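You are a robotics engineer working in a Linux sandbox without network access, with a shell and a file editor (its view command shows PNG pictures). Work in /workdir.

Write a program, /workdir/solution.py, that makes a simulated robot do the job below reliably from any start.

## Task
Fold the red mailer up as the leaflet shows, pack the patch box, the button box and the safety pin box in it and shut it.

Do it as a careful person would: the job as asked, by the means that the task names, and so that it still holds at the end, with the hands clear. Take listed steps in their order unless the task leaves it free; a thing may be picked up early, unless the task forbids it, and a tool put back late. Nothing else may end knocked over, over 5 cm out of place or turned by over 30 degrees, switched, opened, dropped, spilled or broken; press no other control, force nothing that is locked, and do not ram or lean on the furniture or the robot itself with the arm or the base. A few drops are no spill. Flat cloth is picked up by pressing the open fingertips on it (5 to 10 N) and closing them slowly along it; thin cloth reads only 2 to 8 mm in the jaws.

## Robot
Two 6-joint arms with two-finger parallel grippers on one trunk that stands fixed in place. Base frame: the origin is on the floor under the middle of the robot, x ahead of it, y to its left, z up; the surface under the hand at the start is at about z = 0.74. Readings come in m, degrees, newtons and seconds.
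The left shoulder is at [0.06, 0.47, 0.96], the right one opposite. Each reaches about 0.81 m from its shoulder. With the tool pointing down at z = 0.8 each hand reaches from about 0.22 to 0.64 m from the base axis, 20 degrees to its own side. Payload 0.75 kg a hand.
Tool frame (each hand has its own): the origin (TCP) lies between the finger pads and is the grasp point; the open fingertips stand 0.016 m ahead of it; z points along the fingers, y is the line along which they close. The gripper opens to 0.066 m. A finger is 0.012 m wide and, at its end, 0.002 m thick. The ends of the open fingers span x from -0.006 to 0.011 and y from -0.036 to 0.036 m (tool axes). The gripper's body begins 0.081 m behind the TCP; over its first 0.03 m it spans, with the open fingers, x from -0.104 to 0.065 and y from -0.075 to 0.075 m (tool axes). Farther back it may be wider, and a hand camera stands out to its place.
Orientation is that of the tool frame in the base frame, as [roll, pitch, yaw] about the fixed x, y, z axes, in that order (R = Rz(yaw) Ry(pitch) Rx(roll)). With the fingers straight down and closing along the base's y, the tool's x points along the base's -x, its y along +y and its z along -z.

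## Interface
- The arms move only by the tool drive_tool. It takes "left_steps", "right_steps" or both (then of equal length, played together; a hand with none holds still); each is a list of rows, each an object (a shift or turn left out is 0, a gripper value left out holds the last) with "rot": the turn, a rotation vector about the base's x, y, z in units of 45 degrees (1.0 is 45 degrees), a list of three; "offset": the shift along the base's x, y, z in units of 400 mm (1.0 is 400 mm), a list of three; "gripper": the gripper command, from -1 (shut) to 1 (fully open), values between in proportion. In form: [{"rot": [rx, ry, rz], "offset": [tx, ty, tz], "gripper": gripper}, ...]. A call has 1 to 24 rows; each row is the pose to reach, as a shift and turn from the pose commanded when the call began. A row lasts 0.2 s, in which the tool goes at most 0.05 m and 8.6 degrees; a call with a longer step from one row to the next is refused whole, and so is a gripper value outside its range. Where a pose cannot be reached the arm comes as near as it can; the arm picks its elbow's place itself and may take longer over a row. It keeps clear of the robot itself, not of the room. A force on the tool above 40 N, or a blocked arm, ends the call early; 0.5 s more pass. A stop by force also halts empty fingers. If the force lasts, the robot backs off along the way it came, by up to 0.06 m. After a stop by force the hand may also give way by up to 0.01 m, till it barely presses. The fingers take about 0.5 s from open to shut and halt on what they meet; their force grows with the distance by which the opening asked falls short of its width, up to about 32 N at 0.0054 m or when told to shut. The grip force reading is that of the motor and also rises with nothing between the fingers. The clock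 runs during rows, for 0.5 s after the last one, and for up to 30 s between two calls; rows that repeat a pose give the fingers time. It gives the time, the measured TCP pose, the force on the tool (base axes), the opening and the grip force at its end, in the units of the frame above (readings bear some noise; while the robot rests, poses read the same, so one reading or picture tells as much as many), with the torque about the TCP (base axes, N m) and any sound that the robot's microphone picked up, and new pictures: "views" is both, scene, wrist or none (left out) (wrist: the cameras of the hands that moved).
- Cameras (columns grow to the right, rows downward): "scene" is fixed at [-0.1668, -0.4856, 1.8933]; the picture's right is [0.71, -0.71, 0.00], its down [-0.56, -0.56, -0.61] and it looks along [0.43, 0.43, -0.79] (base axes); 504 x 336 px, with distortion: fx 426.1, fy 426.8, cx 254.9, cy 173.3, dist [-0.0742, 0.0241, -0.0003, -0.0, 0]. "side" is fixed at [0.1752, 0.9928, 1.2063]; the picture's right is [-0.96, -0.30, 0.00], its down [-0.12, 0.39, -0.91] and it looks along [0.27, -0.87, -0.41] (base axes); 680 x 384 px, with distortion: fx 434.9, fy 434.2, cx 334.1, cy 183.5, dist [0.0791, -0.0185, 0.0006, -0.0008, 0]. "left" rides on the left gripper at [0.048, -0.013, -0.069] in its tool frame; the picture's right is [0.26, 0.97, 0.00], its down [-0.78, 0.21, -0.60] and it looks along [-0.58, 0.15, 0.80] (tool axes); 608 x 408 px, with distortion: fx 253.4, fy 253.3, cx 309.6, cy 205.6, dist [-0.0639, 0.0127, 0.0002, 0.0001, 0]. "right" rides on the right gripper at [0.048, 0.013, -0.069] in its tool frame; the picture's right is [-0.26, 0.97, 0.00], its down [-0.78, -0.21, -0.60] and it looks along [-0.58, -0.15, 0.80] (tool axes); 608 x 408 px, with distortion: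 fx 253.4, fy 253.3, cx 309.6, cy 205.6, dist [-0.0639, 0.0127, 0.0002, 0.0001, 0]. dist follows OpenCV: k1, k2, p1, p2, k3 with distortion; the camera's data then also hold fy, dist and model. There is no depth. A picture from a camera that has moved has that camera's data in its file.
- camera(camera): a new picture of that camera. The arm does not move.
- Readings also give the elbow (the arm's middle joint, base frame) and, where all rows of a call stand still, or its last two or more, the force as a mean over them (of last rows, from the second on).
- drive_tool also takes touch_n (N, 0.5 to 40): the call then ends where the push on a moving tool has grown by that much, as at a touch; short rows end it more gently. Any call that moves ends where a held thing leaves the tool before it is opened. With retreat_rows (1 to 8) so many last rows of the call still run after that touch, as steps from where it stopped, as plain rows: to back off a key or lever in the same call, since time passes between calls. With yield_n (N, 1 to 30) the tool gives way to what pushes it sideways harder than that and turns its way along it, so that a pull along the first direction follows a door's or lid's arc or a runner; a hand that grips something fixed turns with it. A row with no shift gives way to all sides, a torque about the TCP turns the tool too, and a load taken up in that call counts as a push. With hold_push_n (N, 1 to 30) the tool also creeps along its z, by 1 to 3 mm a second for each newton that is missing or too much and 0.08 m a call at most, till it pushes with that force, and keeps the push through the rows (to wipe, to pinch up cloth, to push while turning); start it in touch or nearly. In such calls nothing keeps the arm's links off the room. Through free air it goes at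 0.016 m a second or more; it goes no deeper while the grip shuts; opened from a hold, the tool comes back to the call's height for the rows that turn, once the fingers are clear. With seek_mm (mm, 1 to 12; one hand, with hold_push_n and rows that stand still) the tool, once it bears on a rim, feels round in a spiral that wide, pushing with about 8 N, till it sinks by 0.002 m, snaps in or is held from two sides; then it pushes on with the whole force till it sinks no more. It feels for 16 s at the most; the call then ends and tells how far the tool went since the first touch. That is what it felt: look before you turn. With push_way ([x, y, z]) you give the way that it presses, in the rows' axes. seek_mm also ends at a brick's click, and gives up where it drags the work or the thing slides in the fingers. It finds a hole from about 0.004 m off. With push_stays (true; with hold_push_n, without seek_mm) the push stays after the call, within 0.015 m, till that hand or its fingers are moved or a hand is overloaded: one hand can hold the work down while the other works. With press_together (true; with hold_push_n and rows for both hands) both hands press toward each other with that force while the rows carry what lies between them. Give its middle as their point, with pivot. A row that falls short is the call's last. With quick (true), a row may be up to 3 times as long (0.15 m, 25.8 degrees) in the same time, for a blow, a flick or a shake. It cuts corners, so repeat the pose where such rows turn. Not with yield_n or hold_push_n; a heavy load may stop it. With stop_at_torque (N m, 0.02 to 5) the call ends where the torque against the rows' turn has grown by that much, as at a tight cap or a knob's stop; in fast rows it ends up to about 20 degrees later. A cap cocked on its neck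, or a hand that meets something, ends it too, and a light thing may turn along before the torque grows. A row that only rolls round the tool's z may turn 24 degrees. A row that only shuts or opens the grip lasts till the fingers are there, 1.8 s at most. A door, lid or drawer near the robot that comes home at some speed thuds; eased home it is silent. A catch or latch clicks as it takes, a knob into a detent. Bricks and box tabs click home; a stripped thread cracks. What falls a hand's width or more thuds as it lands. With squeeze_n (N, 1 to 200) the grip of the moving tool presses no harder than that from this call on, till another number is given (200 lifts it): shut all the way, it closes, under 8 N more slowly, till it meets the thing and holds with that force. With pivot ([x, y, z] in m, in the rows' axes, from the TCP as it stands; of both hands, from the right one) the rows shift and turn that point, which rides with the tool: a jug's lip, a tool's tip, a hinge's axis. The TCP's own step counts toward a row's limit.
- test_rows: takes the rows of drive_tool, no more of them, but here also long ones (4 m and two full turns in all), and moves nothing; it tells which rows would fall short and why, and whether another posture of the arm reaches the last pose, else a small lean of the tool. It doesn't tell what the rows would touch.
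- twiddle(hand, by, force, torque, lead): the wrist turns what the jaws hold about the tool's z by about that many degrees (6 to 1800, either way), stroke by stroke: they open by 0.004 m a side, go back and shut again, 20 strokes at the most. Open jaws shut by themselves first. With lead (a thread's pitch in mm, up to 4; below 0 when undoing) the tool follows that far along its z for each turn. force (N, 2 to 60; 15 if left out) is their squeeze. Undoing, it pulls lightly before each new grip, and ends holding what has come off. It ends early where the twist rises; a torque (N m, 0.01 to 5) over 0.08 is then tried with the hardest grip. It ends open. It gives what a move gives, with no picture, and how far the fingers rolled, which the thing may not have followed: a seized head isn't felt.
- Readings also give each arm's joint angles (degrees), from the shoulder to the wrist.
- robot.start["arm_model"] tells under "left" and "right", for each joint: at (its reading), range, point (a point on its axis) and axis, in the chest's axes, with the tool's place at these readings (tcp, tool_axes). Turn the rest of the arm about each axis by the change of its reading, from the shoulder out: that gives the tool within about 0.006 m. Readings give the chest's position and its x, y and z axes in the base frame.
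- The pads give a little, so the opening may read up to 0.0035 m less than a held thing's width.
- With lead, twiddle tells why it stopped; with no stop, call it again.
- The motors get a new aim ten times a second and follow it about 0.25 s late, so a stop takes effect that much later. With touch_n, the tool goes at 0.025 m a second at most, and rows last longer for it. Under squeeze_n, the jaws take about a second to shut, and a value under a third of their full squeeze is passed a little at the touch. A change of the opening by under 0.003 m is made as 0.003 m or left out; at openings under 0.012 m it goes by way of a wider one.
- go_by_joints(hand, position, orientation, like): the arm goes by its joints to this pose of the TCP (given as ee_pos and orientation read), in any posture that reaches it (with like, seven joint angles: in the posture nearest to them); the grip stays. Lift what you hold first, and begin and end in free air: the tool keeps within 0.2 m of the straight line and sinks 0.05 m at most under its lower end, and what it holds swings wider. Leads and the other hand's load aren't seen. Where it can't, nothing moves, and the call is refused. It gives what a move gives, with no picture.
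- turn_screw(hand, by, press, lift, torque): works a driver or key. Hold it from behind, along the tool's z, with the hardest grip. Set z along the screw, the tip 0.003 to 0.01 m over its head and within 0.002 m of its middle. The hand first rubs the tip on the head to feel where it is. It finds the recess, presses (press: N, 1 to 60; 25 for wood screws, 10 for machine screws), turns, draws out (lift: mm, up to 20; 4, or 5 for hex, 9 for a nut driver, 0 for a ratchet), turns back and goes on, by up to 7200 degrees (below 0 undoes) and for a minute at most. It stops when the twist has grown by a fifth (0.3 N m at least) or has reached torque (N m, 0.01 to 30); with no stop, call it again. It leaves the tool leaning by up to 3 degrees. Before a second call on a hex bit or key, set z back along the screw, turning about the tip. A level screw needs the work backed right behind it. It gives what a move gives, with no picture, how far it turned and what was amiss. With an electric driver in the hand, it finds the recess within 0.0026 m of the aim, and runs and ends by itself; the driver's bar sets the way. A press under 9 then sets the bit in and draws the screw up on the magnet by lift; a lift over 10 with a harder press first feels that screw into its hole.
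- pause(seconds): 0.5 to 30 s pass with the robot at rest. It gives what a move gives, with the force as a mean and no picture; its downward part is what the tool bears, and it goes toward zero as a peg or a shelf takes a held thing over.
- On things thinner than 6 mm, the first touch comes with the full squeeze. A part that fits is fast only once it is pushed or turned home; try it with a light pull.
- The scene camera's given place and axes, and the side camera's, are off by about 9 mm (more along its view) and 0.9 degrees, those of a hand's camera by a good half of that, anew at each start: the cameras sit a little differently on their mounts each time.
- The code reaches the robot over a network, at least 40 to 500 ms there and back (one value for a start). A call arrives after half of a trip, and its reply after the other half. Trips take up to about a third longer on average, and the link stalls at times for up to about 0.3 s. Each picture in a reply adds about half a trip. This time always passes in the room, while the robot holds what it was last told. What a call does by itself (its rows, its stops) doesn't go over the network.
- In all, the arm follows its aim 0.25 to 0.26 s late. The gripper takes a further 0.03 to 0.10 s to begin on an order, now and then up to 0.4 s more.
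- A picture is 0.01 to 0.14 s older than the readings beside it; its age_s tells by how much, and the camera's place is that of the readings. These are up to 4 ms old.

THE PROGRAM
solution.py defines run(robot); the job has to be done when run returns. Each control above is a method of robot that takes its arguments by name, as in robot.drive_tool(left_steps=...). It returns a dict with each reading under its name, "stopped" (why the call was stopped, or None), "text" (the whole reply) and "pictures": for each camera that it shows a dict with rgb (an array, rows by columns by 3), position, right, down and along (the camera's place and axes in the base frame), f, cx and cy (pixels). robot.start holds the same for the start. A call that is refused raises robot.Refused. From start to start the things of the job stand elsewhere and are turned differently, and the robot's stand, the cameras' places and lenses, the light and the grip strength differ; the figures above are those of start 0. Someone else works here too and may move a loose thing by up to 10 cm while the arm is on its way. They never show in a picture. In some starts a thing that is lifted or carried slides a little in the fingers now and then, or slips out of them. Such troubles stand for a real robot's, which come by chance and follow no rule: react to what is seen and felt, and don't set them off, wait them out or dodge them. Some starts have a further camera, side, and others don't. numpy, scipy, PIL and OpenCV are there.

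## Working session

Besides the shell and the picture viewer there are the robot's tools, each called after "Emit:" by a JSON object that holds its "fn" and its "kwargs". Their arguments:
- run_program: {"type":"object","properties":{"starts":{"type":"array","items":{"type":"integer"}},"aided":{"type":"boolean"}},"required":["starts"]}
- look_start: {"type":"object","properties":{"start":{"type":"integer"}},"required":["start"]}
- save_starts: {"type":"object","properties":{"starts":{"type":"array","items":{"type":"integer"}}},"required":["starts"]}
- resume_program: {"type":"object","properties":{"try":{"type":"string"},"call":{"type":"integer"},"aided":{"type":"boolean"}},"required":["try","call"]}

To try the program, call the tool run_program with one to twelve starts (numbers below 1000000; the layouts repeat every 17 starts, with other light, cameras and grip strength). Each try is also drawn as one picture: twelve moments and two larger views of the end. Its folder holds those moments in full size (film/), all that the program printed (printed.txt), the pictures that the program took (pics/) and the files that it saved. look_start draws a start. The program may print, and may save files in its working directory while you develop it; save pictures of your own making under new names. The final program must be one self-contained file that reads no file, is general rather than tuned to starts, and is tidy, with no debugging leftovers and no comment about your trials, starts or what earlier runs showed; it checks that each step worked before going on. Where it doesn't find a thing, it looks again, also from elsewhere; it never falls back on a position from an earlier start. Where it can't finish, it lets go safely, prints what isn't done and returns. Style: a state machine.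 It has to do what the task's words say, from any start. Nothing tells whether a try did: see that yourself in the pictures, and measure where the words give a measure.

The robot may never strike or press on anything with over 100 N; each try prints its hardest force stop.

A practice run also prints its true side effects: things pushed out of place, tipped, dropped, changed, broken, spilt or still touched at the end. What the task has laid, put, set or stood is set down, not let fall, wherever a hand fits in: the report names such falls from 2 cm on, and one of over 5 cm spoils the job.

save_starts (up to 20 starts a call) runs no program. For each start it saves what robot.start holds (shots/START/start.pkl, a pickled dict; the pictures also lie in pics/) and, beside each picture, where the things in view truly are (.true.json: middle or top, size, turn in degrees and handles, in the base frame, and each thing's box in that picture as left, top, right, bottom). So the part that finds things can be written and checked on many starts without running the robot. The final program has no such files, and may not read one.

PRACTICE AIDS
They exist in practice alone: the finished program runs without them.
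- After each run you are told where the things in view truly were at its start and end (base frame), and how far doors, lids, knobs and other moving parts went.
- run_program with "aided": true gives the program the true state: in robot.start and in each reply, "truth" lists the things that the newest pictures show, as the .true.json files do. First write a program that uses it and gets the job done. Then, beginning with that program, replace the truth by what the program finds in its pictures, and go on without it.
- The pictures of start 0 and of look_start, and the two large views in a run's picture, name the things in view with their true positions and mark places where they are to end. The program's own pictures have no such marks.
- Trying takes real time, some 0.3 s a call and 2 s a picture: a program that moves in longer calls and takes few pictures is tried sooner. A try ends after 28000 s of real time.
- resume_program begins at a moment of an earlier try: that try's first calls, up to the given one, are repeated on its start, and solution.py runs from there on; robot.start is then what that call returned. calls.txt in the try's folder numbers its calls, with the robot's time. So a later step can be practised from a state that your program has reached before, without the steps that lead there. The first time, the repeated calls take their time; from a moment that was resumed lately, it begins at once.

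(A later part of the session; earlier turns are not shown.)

```bash
cd /workdir && cat src/c_arm.py
```

```text
PLAY = A([0.19, 0.47, 0.42, 0.2, 0.21, 0.22])
PLAY_PER_LOAD = A([0, 0.09, 0, 0, 0, 0])
SAG_PER_LOAD = A([0, 0.205, 0.09, 0.68, 0.38, 0])
GIVE = A([0.44, 0.2, 0.2, 0.7, 0.42, 2.0])
TIP_IN_TOOL = A([0.0045, 0, 0.016])
UPPER_ARM, FOREARM, HAND = A([0.05955, 0, 0.3]), 0.3, 0.1997
OPEN = 0.066


def flipped(q):
    """The joint angles that give the same pose with the wrist bent the other way."""
    return wrap(q * [1, 1, 1, 1, -1, 1] + [0, 0, 0, 180, 0, 180])


class SceneCamera:
    """The fixed camera and the correction found for its place."""

    side, q, slack, blur = 'scene', None, (0.0004, 0.0004), (3e-4, 2e-4)
    doubts = A([0.01] * 3 + [0.015] * 3)

    def __init__(self, start):
        view = View(start['pictures']['scene'])
        self.given = self.t, self.R = view.t, view.R
        self.sights = []

    def adjust(self, v):
        self.t, self.R = self.given[0] + v[:3], rotm(v[3:]) @ self.given[1]

    def camera(self, q=None):
        return self.t, self.R


class Arm:
    """One arm: its kinematics, the corrections found for them, its readings and its last command.

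    The tip frame has the tool's axes and lies midway between the very ends of the fingers."""

    slack, blur = (0.0007, 0.003), (3e-4, 1e-3)
    doubts = A([0.7, 0.7, 0.8, 2.0, 2.0, 4.0] + [0.002] * 3 + [0.005] * 3 + [0.01] * 3)

    def __init__(self, side, start):
        self.side, self.sign = side, -1 if side == 'left' else 1
        model = start['arm_model'][side]
        self.shoulder = A(model['point'][1]) + A(start['chest position']).round(3)
        self.limits = np.delete(A(model['range']), 2, 0)
        self.offsets, self.shift = np.zeros(6), np.zeros(3)
        self.read(start)
        view = View(start['pictures'][side])
        p, R = self.forward(self.q)
        self.lens_R, self.lens_t = R.T @ view.R, R.T @ (view.t - p)
        self.lens_given = self.lens_R, self.lens_t
        self.tip_R, self.tip_t = self.lens_R.T, self.lens_R.T @ (TIP_IN_TOOL - self.lens_t)
        self.grip, self.push = OPEN, np.zeros(3)
        self.command, self.aim, self.way, self.trim = (p, R), self.q.copy(), np.zeros(6), np.zeros(6)
        self.goal = self.tip()
        self.sights, self.finger_fits = [], []

    def adjust(self, v):
        self.offsets, self.shift = v[:6], v[6:9]
        self.lens_t, self.lens_R = self.lens_given[1] + v[9:12], rotm(v[12:]) @ self.lens_given[0]

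    def chain(self, q):
        R1 = rz(self.sign * q[0])
        R2 = R1 @ rot(EY, q[1])
        R3 = R2 @ rot(EY, q[2])
        R4 = R3 @ rz(self.sign * q[3])
        R = R4 @ rot(EY, q[4]) @ rz(self.sign * q[5])
        elbow = self.shoulder + R2 @ UPPER_ARM
        wrist = elbow + R3[:, 2] * FOREARM
        axes = A([self.sign * EZ, R1[:, 1], R1[:, 1], self.sign * R3[:, 2], R4[:, 1], self.sign * R[:, 2]])
        return A([self.shoulder, self.shoulder, elbow, wrist, wrist, wrist]), axes, wrist + R[:, 2] * HAND, R

    def forward(self, q):
        return self.chain(q)[2:]

    def jacobian(self, q):
        points, axes, p, _ = self.chain(q)
        return np.vstack([np.cross(axes, p - points).T, axes.T]) * math.radians(1)

    def inverse(self, p, R, like=None):
        """Joint angles for a pose of the tool: with the wrist bent down, or nearest to the angles `like`."""
        w = p - R[:, 2] * HAND - self.shoulder
        a, b, d = np.linalg.norm(UPPER_ARM), FOREARM, np.linalg.norm(w)
        if d > a + b:
            return None
        azimuth = math.degrees(math.atan2(w[1], w[0]))
        upper = math.degrees(math.acos(w[2] / d) - math.acos((a * a + d * d - b * b) / (2 * a * d)))
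        bend = 180 - math.degrees(math.acos((a * a + b * b - d * d) / (2 * a * b)))
        kink = math.degrees(math.atan2(UPPER_ARM[0], UPPER_ARM[2]))
        M = (rz(azimuth) @ rot(EY, upper + bend)).T @ R
        wrist = np.degrees([math.atan2(M[1, 2], M[0, 2]), math.acos(np.clip(M[2, 2], -1, 1)),
                            math.atan2(M[2, 1], -M[2, 0])])
        q = A([self.sign * azimuth, upper - kink, bend + kink,
               self.sign * wrist[0], wrist[1], self.sign * wrist[2]])
        if like is None:
            return q
        ways = [like + wrap(v - like) for v in (q, flipped(q))]
        return min(ways, key=lambda v: abs(v - like).sum())

    def read(self, reply):
        """Takes in a reply; the joint angles are sharpened by the finer reading of the tool's pose."""
        q = np.delete(A(reply[self.side + '_joint angles'], float), 2)
        seen = Rotation.from_euler('xyz', reply[self.side + '_orientation'], degrees=True).as_matrix()
        p, R = self.forward(q)
        weight = np.repeat([1 / 1e-4, 1 / 7e-4], 3)
        J = self.jacobian(q) * weight[:, None]
        miss = np.append(A(reply[self.side + '_ee_pos']) - p, rotv(seen @ R.T)) * weight
        self.q = q + np.linalg.solve(J.T @ J + np.eye(6) / 0.04 ** 2, J.T @ miss)
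        self.width = reply[self.side + '_width']
        self.force = A(reply[self.side + '_contact_force'])

    def camera(self, q=None):
        p, R = self.forward((self.q if q is None else q) + self.offsets)
        return p + self.shift + R @ self.lens_t, R @ self.lens_R

    def tip(self, q=None):
        p, R = self.camera(q)
        return p + R @ self.tip_t, R @ self.tip_R

    def solve(self, p, R, like=None):
        """The joint readings at which the tip frame truly has this pose, or None."""
        tool = R @ self.tip_R.T @ self.lens_R.T
        q = self.inverse(p - R @ self.tip_R.T @ self.tip_t - tool @ self.lens_t - self.shift, tool, like)
        if q is None:
            return None
        q = q - self.offsets
        return q if np.all(q > self.limits[:, 0] + 2) and np.all(q < self.limits[:, 1] - 1.5) else None

    def loads(self, q):
        """The torques that the arm's own weight puts on its joints."""
        points, axes, p, R = self.chain(q)
        shoulder, elbow, wrist = points[1:4]
        masses = ((0.8, shoulder + (elbow - shoulder) * 0.7), (0.32, elbow + (wrist - elbow) * 0.35),
                  (0.42, elbow + (wrist - elbow) * 0.85), (0.115, wrist + R[:, 2] * 0.045),
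                  (0.6, p + R @ A([-0.02, 0, -0.1])))
        return A([sum(axes[j] @ np.cross(c - points[j], -9.81 * m * EZ) for m, c in masses[max(j - 1, 0):])
                  for j in range(6)])

    def give(self, q, push):
        """How far the soft joints must be commanded beyond q for the fingertips to push with this force."""
        points, axes, p, R = self.chain(q)
        return GIVE * (np.cross(axes, p + R @ TIP_IN_TOOL - points) @ push)

    def lead(self, q):
        """The tool pose to command so that the joints, which sag and trail by their friction, come to q."""
        change = q - self.aim
        moves = abs(change) > 0.04
        self.trim = np.where(moves & (change * self.way < 0), 0, self.trim)
        self.way = np.where(moves, np.sign(change), self.way)
        self.aim = np.where(moves, q, self.aim)
        load = self.loads(q)
        return self.forward(q + (PLAY + PLAY_PER_LOAD * abs(load)) * self.way - SAG_PER_LOAD * load + self.trim)

    def correct(self):
        """Has the next command take out what the joints of a hand in free air are still short of."""
        q = self.solve(*self.goal, self.aim)
        miss = q - self.q
        off = abs(miss) > 0.07
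        self.trim = np.where(off, np.where(miss * self.way > 0, self.trim + miss, 0), self.trim)
        self.way, self.aim = np.where(off, np.sign(miss), self.way), q

    def reaches(self, poses):
        """Whether the hand can go through these poses in turn, well away from its limits and a straight wrist."""
        q = None
        for p, R, *_ in poses:
            q = self.solve(p, R, q)
            if q is None or q[1] > 64 or q[2] < 28 or abs(q[4]) < 12 or abs(q[5]) > 168:
                return False
        return True

    def find_fingers(self, view):
        """Finds where the fingertips lie before the hand's camera."""
        fit = fit_pose(view, self.tip_R, self.tip_t, lambda eye: finger_edges(self.width), finger_on_light,
                       (40, 25, 12, 6, 3), (0.005, 0.01))
        if fit and fit['hits'] > 55:
            self.finger_fits.append(np.append(fit['t'], rotv(fit['R'] @ self.lens_given[0])))
            usual = np.median(self.finger_fits, 0)
            self.tip_R, self.tip_t = rotm(usual[3:]) @ self.lens_given[0].T, usual[:3]
            self.goal = self.tip(self.aim)


def calibrate(eyes, places):
    """Fits joint offsets, camera mounts and the blank's places to all sights of the flat blank.

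    Gives the places and by how much the sights still disagree."""
    cuts = np.cumsum([len(eye.doubts) for eye in eyes])

    def apply(x):
        *own, rest = np.split(x, cuts)
        for eye, v in zip(eyes, own):
            eye.adjust(v * eye.doubts)
        return [Place(p.x + v[0] / 100, p.y + v[1] / 100, p.yaw + v[2]) for p, v in zip(places, rest.reshape(-1, 3))]

    def misses(x):
        moved, out = apply(x), [x[:cuts[-1]], x[cuts[-1]:] / 10]
        for eye in eyes:
            for q, index, fit, root in eye.sights:
                t, R = eye.camera(q)
                dR = R.T @ moved[index].R @ fit['R'].T
                out.append(root @ np.append(R.T @ (moved[index].t - t) - dR @ fit['t'], rotv(dR)))
        return np.concatenate(out)

    best = least_squares(misses, np.zeros(cuts[-1] + 3 * len(places)), loss='soft_l1', f_scale=2, max_nfev=12)
    return apply(best.x), math.sqrt(np.mean(best.fun[len(best.x):] ** 2))


def sight(eye, view, place, index):
    """Notes how this camera sees the flat blank, for the calibration."""
    fit = fit_blank(view, place)
    if fit:
        spread = np.linalg.inv(fit['info']) * 0.8 ** 2 + np.diag(np.repeat(eye.blur, 3) ** 2)
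        eye.sights.append((eye.q, index, fit, np.linalg.cholesky(np.linalg.inv(spread)).T))
    return fit


def hand_points(gap):
    """Points on the fingers and the body of a hand, in its tip frame."""
    points = [(x, s * (gap * 500 + y), -d) for d in range(0, 98, 6) for s in (1, -1)
              for x in np.linspace(-4.9 - 0.357 * d, 4.9 + 0.205 * d, 5) for y in (0.097 * d, 2.3 + 0.415 * d)]
    for low, high in (((-32, -77, -127), (32, 77, -97)), ((-104, -22, -150), (-30, 22, -97)),
                      ((32, -28, -115), (65, 28, -85))):
        points += itertools.product(*(np.linspace(a, b, (b - a) // 9 + 2) for a, b in zip(low, high)))
    return A(points) / 1000


class Rig:
    """Both arms, moved along paths of their true fingertips."""

    def __init__(self, robot):
        self.robot = robot
        self.left, self.right = Arm('left', robot.start), Arm('right', robot.start)
        self.arms = (self.left, self.right)
        self.clicks = 0

    def take(self, reply):
        for arm in self.arms:
            arm.read(reply)
        self.clicks += sum(line.count('click') for line in reply['text'].split('\n') if 'heard' in line)
        return reply

    def wait(self, seconds):
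        self.take(self.robot.pause(seconds=seconds))

    def look(self, *eyes):
        self.wait(0.5)
        views = [View(self.robot.camera(camera=eye.side)['pictures'][eye.side]) for eye in eyes]
        for eye, view in zip(eyes, views):
            (view.t, view.R), view.slack = eye.camera(), eye.slack
        return views

    def move(self, arm, *path, step=0.025, turn=6.0, carrying=False, **options):
        """Goes through waypoints (point, axes, opening, push); None keeps a value, and no push is none."""
        rows, last = [], (*arm.goal, arm.grip, arm.push)
        for leg, point in enumerate(path, 1):
            p0, R0, grip0, push0 = last
            p, R, grip, push = last = [old if new is None else new for new, old in zip((*point, np.zeros(3)), last)]
            count = math.ceil(max(1, np.linalg.norm(p - p0) / step, turn_between(R0, R) / turn,
                                  np.linalg.norm(push - push0) / 6) - 1e-3)
            shares = np.arange(1, count + 1) / count
            if leg == len(path):
                shares = np.append(shares[:-1], 1 - A([0.45, 0.15, 0]) / count)
            for s in shares:
                pose = p0 + (p - p0) * s, rotm(rotv(R @ R0.T) * s) @ R0
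                q = arm.solve(*pose, rows[-1][1] if rows else arm.aim)
                if q is None:
                    raise Stopped(arm, f'the {arm.side} hand cannot reach {pose[0].round(3)}')
                rows.append((pose, q, grip0 + (grip - grip0) * s, push0 + (push - push0) * s))
        first, size = 0, math.ceil(len(rows) / math.ceil(len(rows) / 24))
        while first < len(rows):
            (p0, R0), steps = arm.command, []
            for arm.goal, q, arm.grip, arm.push in rows[first:first + size]:
                arm.command = p, R = self.within_row(arm.command, arm.lead(q + arm.give(q, arm.push)))
                steps.append(dict(offset=((p - p0) / 0.4).tolist(), rot=(rotv(R @ R0.T) / math.radians(45)).tolist(),
                                  gripper=float(np.clip(2 * arm.grip / OPEN - 1, -1, 1))))
            reply = self.take(self.robot.drive_tool(**{arm.side + '_steps': steps}, **options))
            if not reply['stopped'] and 'short by' not in reply['text']:
                first += size
                continue
            row = re.search(r'row (\d+).*held thing', reply['stopped'] or '')
            self.jump(arm, arm.tip(), arm.q)
            if carrying or not row:
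                raise Stopped(arm, reply['stopped'] or f'the {arm.side} hand fell short')
            first = min(first + int(row.group(1)), len(rows) - 1)

    @staticmethod
    def within_row(old, new):
        share = min(1, 0.049 / (np.linalg.norm(new[0] - old[0]) + 1e-9),
                    8.5 / (turn_between(old[1], new[1]) + 1e-9))
        return old[0] + (new[0] - old[0]) * share, rotm(rotv(new[1] @ old[1].T) * share) @ old[1]

    def jump(self, arm, pose, like=None):
        """Goes by the joints through free air; afterwards the commanded pose is known exactly."""
        q = arm.solve(*pose[:2], like)
        if q is None:
            raise Trouble(f'the {arm.side} hand cannot reach {pose[0].round(3)}')
        arm.aim, arm.trim = arm.q.copy(), np.zeros(6)
        arm.command = tool, axes = arm.lead(q)
        self.take(self.robot.go_by_joints(
            hand=arm.side, position=tool.tolist(), like=np.insert(q, 2, 0).tolist(),
            orientation=Rotation.from_matrix(axes).as_euler('xyz', degrees=True).tolist()))
        arm.goal, arm.push = tuple(pose[:2]), np.zeros(3)

    def settle(self, arm):
        """Takes out what is left of the error of a hand that hangs in free air."""
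        for _ in range(3):
            p, R = arm.tip()
            if np.linalg.norm(p - arm.goal[0]) < 0.001 and turn_between(R, arm.goal[1]) < 1.2:
                return
            arm.correct()
            self.move(arm, (None, None, None))
```

```bash
cd /workdir && cat exp_job.py keep_front.py
```

```text
NAMES={'front':'front wall','back':'back wall','lid':'lid','tuck':'tuck flap'}
for _s,_w in (('l','left'),('r','right')):
    NAMES.update({_s+'fe':_w+' front ear',_s+'be':_w+' back ear',_s+'w':_w+' lid wing',_s+'o':_w+' outer wall',_s+'t':_w+' wall top',_s+'i':_w+' inner wall'})
class Job:
    def __init__(self,rig):
        self.rig=rig; self.place=rig.place; self.angles={}
        if lab.DRY:
            import mock; mock.Mock.job=self
    def pose(self,point,az,tilt,roll=0,grip=0.0,lower=False,push=(0,0,0)):
        R=self.place.R@aim(az,tilt,roll); p=self.place.at(point)
        if lower: p=p+R[:,1]*np.sign(R[2,1])*grip/2
        return p,R,grip,self.place.R@A(push,float)
    def where(self,arm,lower=False):
        p,R=arm.tip()
        return self.place.local(p-R[:,1]*np.sign(R[2,1])*arm.width/2 if lower else p)
    def truth(self,tag='',cam=None,place=False,**expect):
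        P=self.rig.robot
        if lab.DRY:
            self.angles.update(expect); print(tag); return
        if cam: P.camera(camera=cam)
        for k,n in NAMES.items():
            if n in P.T: self.angles[k]=P.T[n]['now']
        m=P.T.get('red mailer'); s=''
        if m:
            s='at %s yaw %+.0f tilt %s'%(self.place.local(m['centre']).round(),m['yaw']+90-self.place.yaw,m['tilt'])
            if place: self.place=exact_place(P)
        print('[%d]'%P.n,tag,s,' '.join('%s=%.0f'%(k,v) if abs(v)>5 else '%s=%.1f'%(k,v) for k,v in self.angles.items() if abs(v)>.5 and NAMES[k] in P.T))
    def snap(self):
        if lab.DRY: self.rig.robot._r.snap()
def exact_place(P):
    m=P.T['red mailer']; pl=truth_place(P); U=[(0,0)]; V=[m['centre'][:2]]
    for n,u in (('front wall',(-59,0)),('back wall',(59,0)),('left outer wall',(0,98.3)),('right outer wall',(0,-98.3))):
        if n in P.T: U.append(u); V.append(P.T[n]['pivot'][:2])
    U=A(U)/1000; V=A(V); f=least_squares(lambda x:np.append((U@rz(x[2])[:2,:2].T+x[:2]-V).ravel(),(x[2]-pl.yaw)*.001),[pl.x,pl.y,pl.yaw]); return Place(*f.x)
def drag(J,arm,pt,goal,az=90,grip=.045,tilt=0,depth=7):
    rig=J.rig; pl=J.place
    rig.go(arm,*J.pose((*pt,25),az,tilt,grip=grip)); rig.go(arm,*J.pose((*pt,3-depth),az,tilt,grip=grip),step=.006); way=[]
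    for s in np.linspace(0,1,5)[1:]:
        J.place=Place(pl.x+(goal.x-pl.x)*s,pl.y+(goal.y-pl.y)*s,pl.yaw+(goal.yaw-pl.yaw)*min(1,s*1.2)); way.append(J.pose((*pt,3-depth),az,tilt,grip=grip))
    rig.move({arm:way},step=.01,turn=2); rig.go(arm,*J.pose((*pt,25),az,tilt,grip=grip))
def hold(J,arm,pt,az,tilt,roll=0,force=20,jump=True,grip=OPEN,up=60):
    rig=J.rig; z=3+(5 if roll==0 else 2.3)*sind(tilt)
    (rig.jump if jump else rig.go)(arm,*J.pose((*pt,up),az,tilt,roll)[:2]); rig.go(arm,*J.pose((*pt,15),az,tilt,roll,grip))
    rig.move({arm:[J.pose((*pt,z),az,tilt,roll,grip),J.pose((*pt,z),az,tilt,roll,grip,push=(0,0,-force))]},step=.006); print('hold',J.where(arm),arm.force)
def unhold(J,arm,up=60):
    p,R=arm.goal; J.rig.move({arm:[(p,R,None),(p+EZ*.01,R,None),(p+EZ*up/1000,R,None)]})
def on(panel,point,**angles):
    R,t=panel_frames(angles)[panel]; return (R@A(point,float)/1000+t)*1000
def pry(J,arm,panel,edge,out,holder,roll,angle=45,F=8,tilt=10,g=OPEN,hinge=None):
    "edge: (X,Y) on the panel's edge; out: azimuth of its outward normal"
    rig=J.rig; n=A([cosd(out),sind(out),0]); z=2.3*sind(tilt); hinge=hinge or panel
    def at(gap,Z,a=0,F=0,N=0):
        p=on(panel,A([*edge,Z])+n*gap,**{hinge:a}); d=unit(A([*holder,1.5])-A([*edge,1.5])); d=panel_frames({hinge:a})[panel][0]@d
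        return J.pose(p,out+180,tilt,roll,g,True,push=d*F-EZ*N)
    def show(tag): J.truth('   %s %s %s'%(tag,J.where(arm,True),J.place.R.T@arm.force))
    rig.move({arm:[at(8,25)]}); rig.move({arm:[at(6,6),at(5.5,z),at(5.5,z,N=1.5)]},step=.005); show('down'); z=J.where(arm,True)[2]
    rig.move({arm:[at(-1.5,z,F=3,N=3),at(-1.5,z,F=F+2,N=3)]},step=.003); show('push')
    rig.move({arm:[at(-1.5,z,a,F) for a in np.linspace(0,angle,6)[1:]]},step=.005); show('lift')
    rig.move({arm:[at(0,z,angle),at(10,z,angle)]},step=.005); show('free')
def lever(J,arm,panel,edge,out,roll,lean=0,angle=36,N=15,S=16,wait=4,gap=3):
    rig=J.rig; n=A([cosd(out),sind(out),0]); R0=rot(n,lean)@aim(out+180,1.9,roll); z=2.05+4.9*sind(abs(lean))
    def at(gap,up=0,a=0,N=0,grip=OPEN):
        Rp,t=panel_frames({panel:a})[panel]; p=A([*edge,z+up])+n*(gap-33)
        return J.place.at((Rp@p/1000+t)*1000),J.place.R@Rp@R0,grip,-EZ*N
    def show(tag): J.truth('   %s %s %s w=%.1f'%(tag,J.where(arm,True),J.place.R.T@arm.force,arm.width*1000))
    rig.go(arm,*at(gap,30)); rig.go(arm,*at(gap,5),step=.01); rig.settle(arm); rig.move({arm:[at(gap),at(gap,N=N)]},step=.005); show('down')
    rig.move({arm:[at(gap/2-1,N=N,grip=.052)]*4},squeeze_n=S); show('shut')
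    rig.move({arm:[at(gap/2-1,0,a,N,.052) for a in angle*np.linspace(0,1,4)[1:]]},turn=3); show('lift')
    rig.robot.pause(seconds=wait)
    rig.move({arm:[at(gap/2-1,0,angle*.5,N/2,.052),at(gap,0,angle*.5,2),at(gap,4,angle*.5),at(gap,30,angle*.5)]},squeeze_n=S); rig.move({arm:[(None,None,None)]},squeeze_n=200); show('free')
def carried(J,panel,pose,**angles):
    "a pose given on the flat blank, carried along with the panel"
    Rp,t=panel_frames(angles)[panel]; pl=J.place; M=pl.R@Rp@pl.R.T
    return (pl.t+pl.R@t+M@(pose[0]-pl.t),M@pose[1],*pose[2:])
def flipped(arm,pose):
    q=arm.inverse(pose[0]-pose[1][:,2]*.016,pose[1])*[1,1,1,1,-1,1]+[0,0,0,180,0,180]; return (q+180)%360-180
def stand_on(J,arm,Y,X=-15,force=18):
    rig=J.rig; s=-arm.sign
    def at(z,N=0): return J.pose((X,Y,z),0,0,180,OPEN,push=(0,0,-N))
    rig.go(arm,*at(130)); rig.go(arm,*at(12)); rig.move({arm:[at(3),at(3,force)]},step=.005); print('hold',J.where(arm),arm.force)
def ear(J,arm,wall,peak=156,wait=5):
    rig=J.rig; s=-arm.sign; e='lr'[s<0]+wall[0]+'e'; k=1 if wall=='back' else -1
    def at(a,back=0,up=0):
        az=np.interp(a,(0,90,155),(-100,-88,-80) if k>0 else (-87,-88,-96))
        r=np.interp(a,(30,100),(47,36)); p,R,g,f=J.pose(on(e,(k*(72+up),s*(95+r),-3),**{e:a,wall:88}),s*az,56); return p-R[:,2]*back/1000,R,g,f
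    def show(tag,**k): J.truth('   %s %s %s'%(tag,J.where(arm),J.place.R.T@arm.force),arm.side,**k)
    rig.move({arm:[at(-32,back=70),at(-32)]}); show('behind')
    rig.move({arm:[at(a) for a in (0,30,60,90)]},step=.01); show('swept',**{e:90})
    rig.move({arm:[at(a) for a in (115,140,peak)]},step=.008); show('folded',**{e:peak})
    rig.robot.pause(seconds=wait)
    rig.move({arm:[at(135),at(110),at(85),at(72),at(72,back=70)]},step=.012); show('free',**{e:88})
def side_wall(J,arm,X=-10,lean=18,stage=0):
    rig=J.rig; s=-arm.sign; o,t,i=('lr'[s<0]+k for k in 'oti'); Q=rot(EY,-lean)
    def show(tag,cam='scene',**k): J.truth('   %s %s %s w=%.1f'%(tag,J.where(arm),J.place.R.T@arm.force,arm.width*1000),cam,**k)
    def jaws(p,tilt,g,end):
        "end: +1 puts the upper fingertip at p, -1 the lower one"
        R=rot(EX,-s*tilt)@Q@aim(-90*s,0,-90*s); c=A([0,-s*cosd(tilt),sind(tilt)])
        return J.place.at(A(p)-end*c*g/2),J.place.R@R,g/1000
    def pinch(a,b,g=0,off=0,r=52): return jaws(on(i,(X,s*(178.2+r),1.5+off),**{o:a,i:b}),90-a-b,g,0)
    if stage==0:
        rig.go(arm,*J.pose((0,s*230,110),-90*s,30,0,OPEN)); rig.jump(arm,*J.pose((0,s*215,70),-90*s,2,90*s)[:2])
        lever(J,arm,i,(0,s*248.5),90*s,90*s,0,34,wait=6); show('levered',**{i:13})
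        rig.go(arm,*J.pose((0,s*230,110),-90*s,0,90*s,OPEN)); rig.jump(arm,*jaws((X,s*265,60),45,66,-1)[:2]); print(arm.q)
        rig.move({arm:[jaws((X,s*260,20),52,66,-1),jaws((X,s*256,6),54,66,-1),jaws((X,s*232,6),54,66,-1)]},step=.01)
        rig.move({arm:[pinch(0,34,50,23),pinch(0,40,12,4),pinch(2,41)]},step=.005); show('pinch',**{i:41})
        rig.move({arm:[pinch(15,33),pinch(30,25),pinch(45,20),pinch(60,15),pinch(75,11),pinch(90,8)]},step=.012); show('up',**{o:90,i:8})
        rig.robot.pause(seconds=3)
        rig.move({arm:[pinch(70,10),pinch(50,12),pinch(50,12,30),pinch(50,12,30,r=95)]},step=.015); show('free',**{o:50,i:12})
        rig.move({arm:[jaws((X,s*235,125),55,66,1)]}); lab.save(J,'H')
    def roll(a,psi,tilt):
        r=np.interp(psi,(92,145),(52,59)); U=on(i,(X,s*(178.2+r),-.5),**{o:a,t:psi/2,i:psi/2}); d=np.interp(psi,(120,160),(103.5,101))-s*U[1]
        return jaws(U,tilt,66 if psi<100 else min(66,d/cosd(tilt)),1)
    rig.move({arm:[jaws((X,s*215,112),58,66,1)]})
    for a,psi,tilt in ((50,12,58),(70,25,52),(86,50,40),(90,70,27),(90,92,17),(90,120,14),(90,145,9),(90,160,3)):
        rig.move({arm:[roll(a,psi,tilt)]},step=.008); show('roll %d %d'%(a,psi),None,**{o:a,t:psi/2,i:psi/2})
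    rig.move({arm:[jaws((X,s*92,18),0,14,0),jaws((X,s*95,21),0,0,0),jaws((X,s*95,21),0,0,0)]}); show('squeeze',**{t:90,i:90}); J.truth('',arm.side)
    rig.move({arm:[jaws((X,s*95,21),0,0,0)]*3},squeeze_n=4); show('eased',None)
    rig.move({arm:[jaws((X,s*95,14),0,0,0)]},step=.003,squeeze_n=4); show('down',None); J.truth('',arm.side)
    rig.move({arm:[jaws((X,s*95,14),0,24,0)]*2},squeeze_n=200); show('open',None)
    rig.move({arm:[jaws((X,s*92,14),0,40,0),jaws((X,s*92,100),0,40,0)]}); show('off'); home(J,arm)
def nudge(J,arm,wall):
    rig=J.rig; s=-arm.sign; (X0,X1,X2),Y,z={'back':((112,38,85),138,138),'front':((-95,-63,-80),89,48)}[wall]
    def at(X,back=0):
        p,R,g,f=J.pose((X,s*Y,z),s*(-95 if wall=='back' else -90),56); return p-R[:,2]*back/1000,R,g,f
    rig.move({arm:[at(X0,60),at(X0)]}); rig.move({arm:[at(X1)]},step=.008); J.truth('nudged %s %s'%(J.where(arm),J.place.R.T@arm.force),'scene',**{wall:87})
    rig.move({arm:[at(X2)]},step=.006); rig.move({arm:[at(X2,60)]}); J.truth('   ','scene')
def lid_back(J,arm):
    rig=J.rig; s=-arm.sign; w='lr'[s<0]+'w'
    def at(b,l,g=0,out=0,wa=0):
        R=rot(EZ,-15*s)@aim(-90*s,90,-90*s)
        return carried(J,w,(J.place.at(195,s*(122+out),1.5),J.place.R@R,g),back=b,lid=l,**{w:wa})
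    def show(tag,**k): J.truth('   %s %s %s'%(tag,J.where(arm),J.place.R.T@arm.force),'scene',**k)
    rig.move({arm:[at(76,6,.05,60),at(76,6,.05),at(76,6)]}); show('pinch')
    rig.move({arm:[at(84,-15),at(88,-30),at(90,-45)]},step=.008); show('bent',back=90,lid=-45); rig.robot.pause(seconds=4)
    rig.move({arm:[at(90,-30),at(89,-17),at(89,-17,.04),at(89,-17,.04,60)]},step=.01); show('free',back=88,lid=-14)
def pinch_wall(J,arm,X=-25,z=50,force=12):
    rig=J.rig; s=-arm.sign
    def at(z,g,N=0): return J.pose((X,s*95,z),0,0,180,g,push=(0,0,-N))
    rig.go(arm,*at(130,.04)); rig.go(arm,*at(z,.04)); rig.move({arm:[at(z,0),at(z,0),at(z,0,force)]}); print('hold',J.where(arm),arm.force,arm.width)
def home(J,arm,X=-25):
    rig=J.rig; s=-arm.sign
    def at(z,N=0): return J.pose((X,s*93,z),0,0,-90*s,0,push=(0,0,-N))
    rig.move({arm:[at(110),at(84)]}); rig.move({arm:[at(76),at(75,22)]},step=.004); J.truth('   home %s %s'%(J.where(arm),arm.force)); rig.move({arm:[at(76),at(110)]},step=.01); J.truth('','scene')
def top_hold(J,arm,X=-10,force=12,tilt=62):
    rig=J.rig; s=-arm.sign
    def at(up,N=0,out=0): return J.pose((X,s*(96.3-4.9*cosd(tilt)+out),76+4.9*sind(tilt)+up),-90*s,tilt,0,OPEN,push=(0,0,-N))
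    rig.move({arm:[at(25,out=50),at(8)]}); rig.settle(arm); rig.move({arm:[at(0),at(0,force)]},step=.004); print('hold',J.where(arm),arm.force)
def top_unhold(J,arm):
    p,R=arm.goal; s=-arm.sign; J.rig.move({arm:[(p,R,None),(p+EZ*.01,R,None),(p+J.place.R@A([0,s*.09,.04]),R,None)]})
def tuck_fold(J,arm,lid=-13,peak=112):
    rig=J.rig; s=-arm.sign
    def at(l,t,g=0,out=0): return carried(J,'tuck',J.pose((283,s*(64+out),1.5),-90*s,90,90*s,g),back=89,lid=l,tuck=t)
    def show(tag,**k): J.truth('   %s %s %s w=%.1f'%(tag,J.where(arm),J.place.R.T@arm.force,arm.width*1000),'scene',**k)
    rig.jump(arm,*at(lid,0,out=110)[:2]); print(arm.q); rig.move({arm:[at(lid,0,.05,60),at(lid,0,.05),at(lid,0)]}); show('pinch')
    rig.move({arm:[at(lid,t) for t in np.linspace(0,peak,7)[1:]]},turn=8); show('folded',tuck=peak); rig.robot.pause(seconds=2)
    rig.move({arm:[at(lid,85),at(lid,60),at(lid,60,.016),at(lid,60,.016,70)]},turn=8); show('free',tuck=58)
def wing(J,arm,lid=-13,peak=160,wait=2):
    rig=J.rig; s=-arm.sign; w='lr'[s<0]+'w'; r=42
    def at(l,a,margin=None,out=0):
        n=r*sind(a)+1.5*abs(cosd(a)); g=66 if margin is None else min(66,n+1.5+margin)
        if a<90: n=r*sind(a)-4*cosd(a)
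        R=rot(EZ,-15*s)@aim(-90*s,90,-90*s)
        return carried(J,'lid',(J.place.at(200,s*(87.2+r*cosd(a)+1.5*sind(a)+out),1.5+n-g/2),J.place.R@R,g/1000),back=89,lid=l)
    def show(tag,**k): J.truth('   %s %s %s w=%.1f'%(tag,J.where(arm),J.place.R.T@arm.force,arm.width*1000),'scene',**k)
    rig.jump(arm,*at(lid,-25,out=80)[:2]); print(arm.q); rig.move({arm:[at(lid,-25,out=50),at(lid,-25)]})
    for l,a,m in ((lid+8,10,None),(lid+16,35,None),(lid+16,65,None),(lid+14,95,None),(lid+12,120,8),(lid+10,142,2),(lid+10,peak,0)):
        rig.move({arm:[at(l,a,m)]},step=.01); show('%d %d'%(l,a),lid=l,**{w:a})
    rig.robot.pause(seconds=wait); l=lid+10
    rig.move({arm:[at(l,135,6),at(l,110,10),at(l,85),at(l,70),at(l,70,out=60)]},step=.012); show('free',**{w:90})
def shut(J,arm,lid=-1,Y=30):
    rig=J.rig; s=-arm.sign
    def jaws(l,t,r,a,gap=None,tilt=None,push=(0,0,0),up=0):
        T=on('tuck',(247+r,s*Y,-1),back=90,lid=l,tuck=t); C=on('lid',(247-a,s*Y,-1),back=90,lid=l)
        if tilt is None: d=C-T; tilt=math.degrees(math.atan2(d[2],d[0])); gap=np.linalg.norm(d)
        u=A([cosd(tilt),0,sind(tilt)]); mid=T+u*gap/2 if r else C-u*gap/2
        return J.place.at(mid+EZ*up),J.place.R@rot(EY,-tilt)@aim(-90*s,22),gap/1000,J.place.R@A(push,float)
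    def show(tag,**k): J.truth('   %s %s %s w=%.1f'%(tag,J.where(arm),J.place.R.T@arm.force,arm.width*1000),'scene',**k)
    rig.go(arm,*J.pose((20,s*190,270),-90*s,35)); rig.go(arm,*jaws(lid,60,38,0,66,0,up=30))
    for w in ((lid,60,38,0,66,0),(15,78,38,0,60,0,(0,0,-2)),(30,95,40,24,None,None,(1,0,-3)),(42,112,40,34,None,None,(2,0,-3)),(52,120,40,40,None,None,(3,0,-3)),(58,118,38,40,None,None,(3,0,-3)),(65,112,34,40,None,None,(3,0,-3))):
        rig.move({arm:[jaws(*w)]},step=.008); show('%d %d'%w[:2],lid=w[0],tuck=w[1])
    for l,tilt in ((66,22),(75,12),(84,5),(91,0)):
        rig.move({arm:[jaws(l,90,0,38,66,tilt,(0,0,-3))]},step=.006); show('press %d'%l,lid=l,tuck=90)
    rig.robot.pause(seconds=8); J.truth('',arm.side); rig.move({arm:[jaws(88,90,0,38,66,0),jaws(88,90,0,38,66,0,up=15),jaws(88,90,0,38,66,0,up=110)]},step=.008); show('free')
def body(P):
    J=lab.load('030_start0','C',P,globals()); rig=J.rig; L,R=rig.arms; J.angles.update(back=84,lid=7,lw=0,front=0)
    def show(tag,cam=None,arm=L,**k): J.truth('   %s %s %s w%.1f'%(tag,J.where(arm,True),J.place.R.T@arm.force,arm.width*1000),cam,**k)
    rig.go(L,*J.pose((-10,200,200),-100,70,-90,.03)); rig.go(L,*J.pose((-120,130,200),-110,50,-90,.03)); rig.jump(L,*J.pose((-130,100,200),0,2,90)[:2]); rig.go(L,*J.pose((-95,50,70),0,2,90,OPEN)); J.truth('','scene',place=True)
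    lever(J,L,'front',(-132,40),180,90,0,34,wait=7); J.truth('','scene',place=True,front=19); Y=-25
    def low(p,tilt,g=OPEN): return J.pose(p,0,tilt,90,g,True)
    def pinch(th,g=0,off=0): return carried(J,'front',J.pose((-114,Y,1.5+off),0,90,90,g),front=th)
    rig.move({L:[low((-135,Y,70),30),low((-142,Y,25),50)]}); rig.move({L:[low((-138,Y,5),52),low((-116,Y,5),52)]},step=.008); show('under')
    rig.move({L:[pinch(36,.05,23),pinch(42,.012,4),pinch(45)]},step=.005); show('pinch','scene',front=45)
    rig.move({L:[pinch(th) for th in (58,72,85)]},step=.008); show('up','scene',front=85)
    def push(th,tilt,g=.03): return low(on('front',(-116,Y,-.5),front=th),tilt,g)
    for th,tilt in ((100,25),(120,35),(140,35),(162,32)):
        rig.go(L,*push(th,tilt),step=.008); show('push %d'%th,'scene',front=th)
    P.pause(seconds=5); show('held','side')
    rig.move({L:[push(140,35),push(115,35),push(95,35),push(80,35),low((-85,Y,100),30,.03)]},step=.012); show('free','scene',front=90)
    J.truth('','side'); lab.save(J,'E')
```

```bash
cd /workdir && cat lab.py mock.py chk.py mk.sh b.sh dry.sh t3.py lib0.py sheet.py
```

```text
"dev harness: logging robot proxy, truth, checkpoints"
import pickle, contextlib, glob, time, traceback, numpy as np
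np.set_printoptions(precision=1,suppress=True,linewidth=170)
DRY=False
class Proxy:
    def __init__(s,robot,n0=0):
        s._r=robot; s.start=robot.start; s.Refused=robot.Refused; s.n=n0; s.log=[]; s.T={}; s.note('start',{},robot.start)
    def note(s,name,kw,r):
        if r.get('truth'): s.T={t['name'].replace('red mailer ',''):t for t in r['truth']}
        s.log.append(dict(n=s.n,name=name,kw=kw,r={k:v for k,v in r.items() if k!='pictures'}))
        if r.get('stopped'): print('   [%d] stopped:'%s.n,r['stopped'][:140])
        for l in r.get('text','').split('\n'):
            if 'short by' in l or 'sound' in l or 'heard' in l: print('   [%d]'%s.n,l[:200])
    def __getattr__(s,name):
        if name.startswith('_'): raise AttributeError(name)
        def f(**kw):
            s.n+=1; r=getattr(s._r,name)(**kw); s.note(name,kw,r); return r
        return f
    def angles(s,tag=''):
        m=s.T.get('red mailer',{})
        print('[%d]'%s.n,tag,m.get('centre'),m.get('yaw',-90)+90,m.get('tilt'),{short(k):v['now'] for k,v in s.T.items() if abs(v.get('now',0))>0.9})
def short(k):
    k=k.replace(' wall','').replace('lid wing','wing'); w=k.split()
    return k if len(w)==1 else ''.join(x[0] for x in w)
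def save(job,name):
    rig=getattr(job,'rig',job); r=rig.robot; rig.robot=None
    import copy
    pickle.dump((r.n,freeze(job)),open(f'ck_{name}.pkl','wb')); rig.robot=r; print('CHECKPOINT',name,'call',r.n)
def freeze(o,memo=None):
    memo={} if memo is None else memo
    if id(o) in memo: return memo[id(o)]
    if isinstance(o,dict): return {k:freeze(v,memo) for k,v in o.items()}
    if isinstance(o,(list,tuple)): return type(o)(freeze(v,memo) for v in o)
    if hasattr(o,'__dict__') and not callable(o):
        d=memo[id(o)]={'__cls':type(o).__name__}; d.update({k:freeze(v,memo) for k,v in o.__dict__.items()}); return d
    return o
def thaw(o,G,memo=None):
    memo={} if memo is None else memo
    if id(o) in memo: return memo[id(o)]
    if isinstance(o,dict):
        if '__cls' in o:
            x=memo[id(o)]=object.__new__(G[o['__cls']]); x.__dict__.update({k:thaw(v,G,memo) for k,v in o.items() if k!='__cls'}); return x
        return {k:thaw(v,G,memo) for k,v in o.items()}
    if isinstance(o,(list,tuple)): return type(o)(thaw(v,G,memo) for v in o)
    return o
def load(run,name,P,G):
    n,o=pickle.load(open(glob.glob(f'/workdir/runs/{run}/ck_{name}.pkl')[0],'rb')); job=thaw(o,G); rig=getattr(job,'rig',job); rig.robot=P
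    for a in rig.arms:
        if not hasattr(a,'push'): a.push=np.zeros(3)
    if P is not None: P.n=n
    return job
def main(robot,body):
    with open('out.txt','w',buffering=1) as f, contextlib.redirect_stdout(f):
        P=Proxy(robot); t=time.time()
        try: body(P)
        except Exception: traceback.print_exc(file=f)
        finally: pickle.dump(P.log,open('log.pkl','wb')); print('real time %.0f s'%(time.time()-t))
"kinematic stand-in for offline path checks (no physics, no pictures); prints tight spots per call"
import pickle, numpy as np, core, lib0, chk, cv2
from scipy.spatial.transform import Rotation as Ro
class Mock:
    class Refused(Exception): pass
    job=None; quiet=False; shots=[]
    def __init__(s,start=0,rig=None):
        s.start=pickle.load(open(f'/workdir/shots/{start}/start.pkl','rb')); s.start['truth']=list(lib0.truth(start).values())
        s.a={h:core.Arm(h,s.start) for h in ('left','right')}; s.state={k:v for k,v in s.start.items() if k not in('arm_model',)}; s.g={'left':1,'right':1}; s.time=0; s.said=None
        if rig:
            for a in rig.arms: s.a[a.side].command=a.command; s.a[a.side].q=a.q.copy(); s.g[a.side]=a.grip/.033-1
            s.update()
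    def update(s):
        for h,a in s.a.items():
            p,R=a.forward(a.q); s.state.update({h+'_ee_pos':p.tolist(),h+'_orientation':Ro.from_matrix(R).as_euler('xyz',degrees=True).tolist(),h+'_joint angles':np.insert(a.q,2,0).tolist(),h+'_width':(s.g[h]+1)*.033})
    def now(s): return [a.q.copy() for a in s.a.values()],[(g+1)*.033 for g in s.g.values()]
    def check(s,trace,tag):
        j=Mock.job
        if j is None or Mock.quiet: return
        worst={}
        for qs,ws in trace[::-1][::3]:
            for k,v in chk.state(j.rig.arms,qs,ws,j.place,j.angles).items(): worst[k]=min(v,worst.get(k,1e9))
        out=[f'{k}={v:.0f}' for k,v in worst.items() if (v<(1.5 if '.f' in k else 8) if ':' in k else v<(25 if k=='hands' else 12))]
        for i,h in enumerate('LR'):
            Q=np.array([t[0][i] for t in trace])
            if np.ptp(Q,axis=0).max()>.5:
                if Q[:,1].max()>64: out.append(f'{h}.q2={Q[:,1].max():.0f}')
                if abs(Q[:,4]).min()<15: out.append(f'{h}.q6={abs(Q[:,4]).min():.0f}')
                if abs(Q[:,5]).max()>160: out.append(f'{h}.q7={abs(Q[:,5]).max():.0f}')
                if abs(Q[:,3]).max()>120: out.append(f'{h}.q5={abs(Q[:,3]).max():.0f}')
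        if out and out!=s.said: print('      ~',tag,' '.join(out))
        s.said=out
    def snap(s):
        j=Mock.job; Mock.shots.append(chk.draw(j.rig.arms,*s.now(),j.place,j.angles)); S=Mock.shots+[Mock.shots[0]*0]*(len(Mock.shots)%1); cv2.imwrite('/workdir/v/a.png',np.vstack(S))
    def drive_tool(s,**kw):
        c0={h:a.command for h,a in s.a.items()}; trace=[s.now()]; n=len(kw.get('left_steps') or kw.get('right_steps')); s.time+=n*.2+.8
        for i in range(n):
            for h,a in s.a.items():
                if not kw.get(h+'_steps'): continue
                p0,R0=c0[h]; row=kw[h+'_steps'][i]
                a.command=(p0+np.array(row['offset'])*.4,core.rotm(np.array(row['rot'])*np.pi/4)@R0); q=a.inverse(*a.command,a.q); s.g[h]=row['gripper']
                if q is None or np.any(q<a.limits[:,0]) or np.any(q>a.limits[:,1]): print('MOCK: out of reach',h,q); continue
                if abs(q-a.q).max()>25: print('MOCK: jump',h,a.q,q)
                G=a.loads(q); q=q+core.SAG_PER_LOAD*G; pl=core.PLAY+core.PLAY_PER_LOAD*abs(G); a.q=np.clip(a.q,q-pl,q+pl)
            trace.append(s.now())
        s.check(trace,'drive'); s.update(); return dict(s.state)
    def go_by_joints(s,hand,position,orientation,like=None):
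        a=s.a[hand]; a.command=(np.array(position),Ro.from_euler('xyz',orientation,degrees=True).as_matrix()); q=a.inverse(*a.command,np.delete(np.array(like),2)); q0=a.q; trace=[]; s.time+=3
        G=a.loads(q); q=q+core.SAG_PER_LOAD*G; pl=core.PLAY+core.PLAY_PER_LOAD*abs(G); q=np.clip(q0,q-pl,q+pl)
        for t in np.linspace(0,1,31): a.q=q0+(q-q0)*t; trace.append(s.now())
        s.check(trace,'jump'); s.update(); return dict(s.state)
    def camera(s,camera): return dict(s.state)
    def pause(s,seconds): return dict(s.state)
"offline clearance checks"
import numpy as np, cv2, core
from core import *
from scipy.spatial import cKDTree
def boxpts(x0,x1,y0,y1,d0,d1,n=6.):
    g=[np.linspace(a,b,max(2,int(abs(b-a)/n)+1)) for a,b in ((x0,x1),(y0,y1),(-d1,-d0))]
    P=np.stack(np.meshgrid(*g,indexing='ij'),-1); m=np.zeros(P.shape[:3],bool); m[[0,-1]]=m[:,[0,-1]]=m[:,:,[0,-1]]=True; return P[m]
def hand(w,side):
    w*=1000; parts={}
    for s,nm in ((1,'f+'),(-1,'f-')):
        parts[nm]=np.vstack([boxpts(-4.9-.357*d,4.9+.205*d,s*(w/2+.097*d),s*(w/2+2.3+.415*d),d,d,4.) for d in np.arange(0,98,3.)])
    parts['rail']=boxpts(-32,32,-77,77,97,127); parts['motor']=boxpts(-30,30,-30,30,135,235)
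    parts['d405']=boxpts(-104,-30,-22,22,97,150); c=-13 if side=='left' else 13; parts['cam']=boxpts(32,65,c-15,c+15,85,115)
    return {k:v/1000 for k,v in parts.items()}
def cloud(arm,q,w):
    p,R=arm.tip(q); parts={k:v@R.T+p for k,v in hand(w,arm.side).items()}
    pts=arm.chain(q)[0]; e,wr=pts[2],pts[3]; d=unit(wr-e); u=unit(np.cross(d,EZ)); v=np.cross(d,u)
    parts['arm']=A([e+(wr-e)*t+.035*(u*np.cos(a)+v*np.sin(a)) for t in np.linspace(0,1,25) for a in np.arange(12)*np.pi/6]); return parts
def panel_dist(P,place,angles):
    F=panel_frames(angles); Q=(P-place.t)@place.R; out={}
    for k,(R,t) in F.items():
        U=(Q-t)@R; poly=PANELS[k][3]
        if k=='front': poly=A([(-132,-95),(-59,-95),(-59,95),(-132,95)])/1000
        n=np.roll(poly,-1,0)-poly; n=np.column_stack([n[:,1],-n[:,0]]); n/=np.linalg.norm(n,axis=1,keepdims=True)+1e-12
        e=(U[:,:2]@n.T-np.sum(n*poly,1)).max(1); out[k]=np.hypot(np.maximum(e,0),np.maximum(abs(U[:,2]-.0015)-.0015,0)).min()*1000
    return out
def state(arms,qs,ws,place=None,angles=None):
    C=[cloud(a,q,w) for a,q,w in zip(arms,qs,ws)]; out={}
    for a,c in zip(arms,C):
        h=a.side[0].upper()
        for k,P in c.items():
            if k[0]!='f': out[f'{h}.{k}-table']=(P[:,2].min()-TABLE)*1000
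            out[f'{h}.{k}-stand']=np.hypot(np.maximum(P[:,0]-.19,0),np.maximum(P[:,2]-.833,0)).min()*1000
            lf=A([np.maximum(.60+np.maximum(P[:,2]-.74,0)*.45-P[:,0],0),np.maximum(P[:,1]-.16,0),np.maximum(P[:,2]-1.03,0)]); out[f'{h}.{k}-leaflet']=np.linalg.norm(lf,axis=0).min()*1000
            if place is not None and (P[:,2].min()<1.02):
                for n,d in panel_dist(P,place,angles).items(): out[f'{h}.{k}:{n}']=d
    out['hands']=cKDTree(np.vstack(list(C[0].values()))).query(np.vstack(list(C[1].values())))[0].min()*1000
    return out
def draw(arms,qs,ws,place,angles,size=420):
    "three views in the mailer frame"
    C=[(np.vstack(list(cloud(a,q,w).values()))-place.t)@place.R for a,q,w in zip(arms,qs,ws)]; ims=[]
    for M in (A([[0,-1,0],[-1,0,0]]),A([[0,-1,0],[0,0,-1]]),A([[1,0,0],[0,0,-1]])):
        im=np.full((size,size,3),255,'uint8'); c=A([.5,.5 if M[1,0] else .85])*size; px=lambda P:np.round(P@M.T*size/.6+c).astype('int32')
        for P,col in zip(C,((200,120,0),(0,150,0))):
            for u in px(P): cv2.circle(im,tuple(map(int,u)),0,col,-1)
        for k,(R,t) in panel_frames(angles).items():
            poly=PANELS[k][3]; cv2.polylines(im,[px(np.column_stack([poly,np.full(len(poly),.0015)])@R.T+t)],True,(0,0,220),1)
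        ims.append(im)
    return np.hstack(ims)
#!/bin/bash
# usage: mk.sh < body(P) ; src/*.py + experiment body -> solution.py
cd /workdir; cat src/*.py > core.py
{ cat core.py; echo "
import sys; sys.path.insert(0,'/workdir')
import lab
def run(robot): lab.main(robot,body)"; cat; } > solution.py
python3 -c "import solution"
#!/bin/bash
# b.sh : builds solution.py from body.py and dry-runs it
cd /workdir; cat exp_cal.py exp_job.py body.py | ./mk.sh && ./dry.sh 2>&1 | grep -e MOCK -e "${1:-[LR]\.[rdcmaq]}" -e Error -e time -e Trouble -e hands -e line | cut -c1-220
#!/bin/bash
# dry.sh [start] : runs solution.body on the kinematic mock
cd /workdir; python3 - <<F
import solution,mock,lab
lab.save=lambda *a:None; lab.DRY=True
P=lab.Proxy(mock.Mock(${1:-0})); solution.Rig.look=lambda s,a:None
old=lab.load
def load(run,name,P_,G):
    j=old(run,name,P_,G); P._r=mock.Mock(0,getattr(j,'rig',j)); mock.Mock.job=j if hasattr(j,'rig') else None; return j
lab.load=load
solution.body(P); print('sim time %.0f'%P._r.time)
F
import pickle,time,lib0,lab
from core import *
ims=[]
for s in range(17):
    S=pickle.load(open(f'shots/{s}/start.pkl','rb')); T=lib0.truth(s); V={k:View(p) for k,p in S['pictures'].items()}; t=time.time()
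    pl=find_blank([V['scene'],V['left'],V['right']]); m=T['red mailer']; line='%d blank %s %.1fs '%(s,A([(pl.x-m['centre'][0])*1e3,(pl.y-m['centre'][1])*1e3,pl.yaw-m['yaw']-90]).round(),time.time()-t)
    for k in ('left','right','scene'):
        f=fit_blank(V[k],pl); line+=' %s:%s'%(k[0],f and f['hits'])
        if f: V[k].R=lib0.mframe(T)[1]@f['R'].T if 'red mailer left outer wall' in T and 'red mailer right inner wall' in T and 0 else rz(m['yaw']+90)@f['R'].T; V[k].t=A([*m['centre'][:2],TABLE])-V[k].R@f['t']
    for a in ('left','right'): arm=Arm(a,S); line+=' '+str(int(arm.find_fingers(View(S['pictures'][a]))))
    for c in make_cartons():
        ok=c.find([V['right']]); b=T[c.name]; line+=' %s'%(np.append((c.centre-b['centre'])[:2]*1e3,(c.yaw-b['yaw']+90)%180-90).round() if ok else None)
    print(line); free=sum(bare_table(V[k])*1 for k in ('left','right','scene')); ims.append((free*85).astype('uint8')[::-1,::-1])
ims+=[ims[0]*0]*3; cv2.imwrite('v/a.png',np.vstack([np.hstack(ims[i:i+4]) for i in range(0,20,4)]))
import json,glob,pickle,numpy as np,cv2
def truth(s):
    T={}
    for f in glob.glob(f'shots/{s}/pics/*.true.json'):
        for t in json.load(open(f))['things']: T[t['name']]=t
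    return T
def mframe(T):
    m=T['red mailer']; c=np.array(m['centre'])
    a=np.array(T['red mailer left outer wall']['pivot'])-np.array(T['red mailer right inner wall']['pivot'])
    a=a/np.linalg.norm(a); Y=a; X=np.cross(Y,[0,0,1]); R=np.array([X,Y,[0,0,1]]).T
    return c,R
def project(p,P):
    R=np.array([p['right'],p['down'],p['along']]); Q=(P-np.array(p['position']))@R.T
    x=Q[...,0]/Q[...,2]; y=Q[...,1]/Q[...,2]; k1,k2,p1,p2,k3=p['dist']; r2=x*x+y*y; g=1+k1*r2+k2*r2**2+k3*r2**3
    xd=x*g+2*p1*x*y+p2*(r2+2*x*x); yd=y*g+p1*(r2+2*y*y)+2*p2*x*y
    return np.stack([p['f']*xd+p['cx'],p['fy']*yd+p['cy']],-1)
import sys,glob,cv2,numpy as np
# sheet.py run cam cols scale [x0 y0 x1 y1] [first last]
a=sys.argv; d=sorted(glob.glob(f'/workdir/runs/{int(a[1]):03d}_*'))[0]
fs=sorted(sum([glob.glob(f'{d}/pics/*_{c}.png') for c in a[2].split(',')],[]),key=lambda f:int(f.split('/')[-1].split('_')[0])); cols=int(a[3]); sc=float(a[4])
rest=list(map(int,a[5:])); crop=None
if len(rest)>=4: crop=rest[:4]; rest=rest[4:]
if rest: fs=[f for f in fs if rest[0]<=int(f.split('/')[-1].split('_')[0])<=rest[1]]
else: fs=[f for f in fs if not f.split('/')[-1].startswith('000')]
ims=[]
for f in fs:
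    im=cv2.imread(f)
    if crop: im=im[crop[1]:crop[3],crop[0]:crop[2]]
    im=cv2.resize(im,None,fx=sc,fy=sc,interpolation=cv2.INTER_CUBIC if sc>1 else cv2.INTER_AREA); im=(255*(im/255.)**0.65).astype('uint8')
    cv2.putText(im,f.split('/')[-1][:-4],(4,16),0,0.55,(0,255,255),1); ims.append(im)
H=max(i.shape[0] for i in ims); W=max(i.shape[1] for i in ims)
ims=[np.pad(i,((0,H-i.shape[0]),(0,W-i.shape[1]),(0,0))) for i in ims]
while len(ims)%cols: ims.append(np.zeros_like(ims[0]))
cv2.imwrite('/workdir/v/a.png',np.vstack([np.hstack(ims[i:i+cols]) for i in range(0,len(ims),cols)])); print(len(fs))
```

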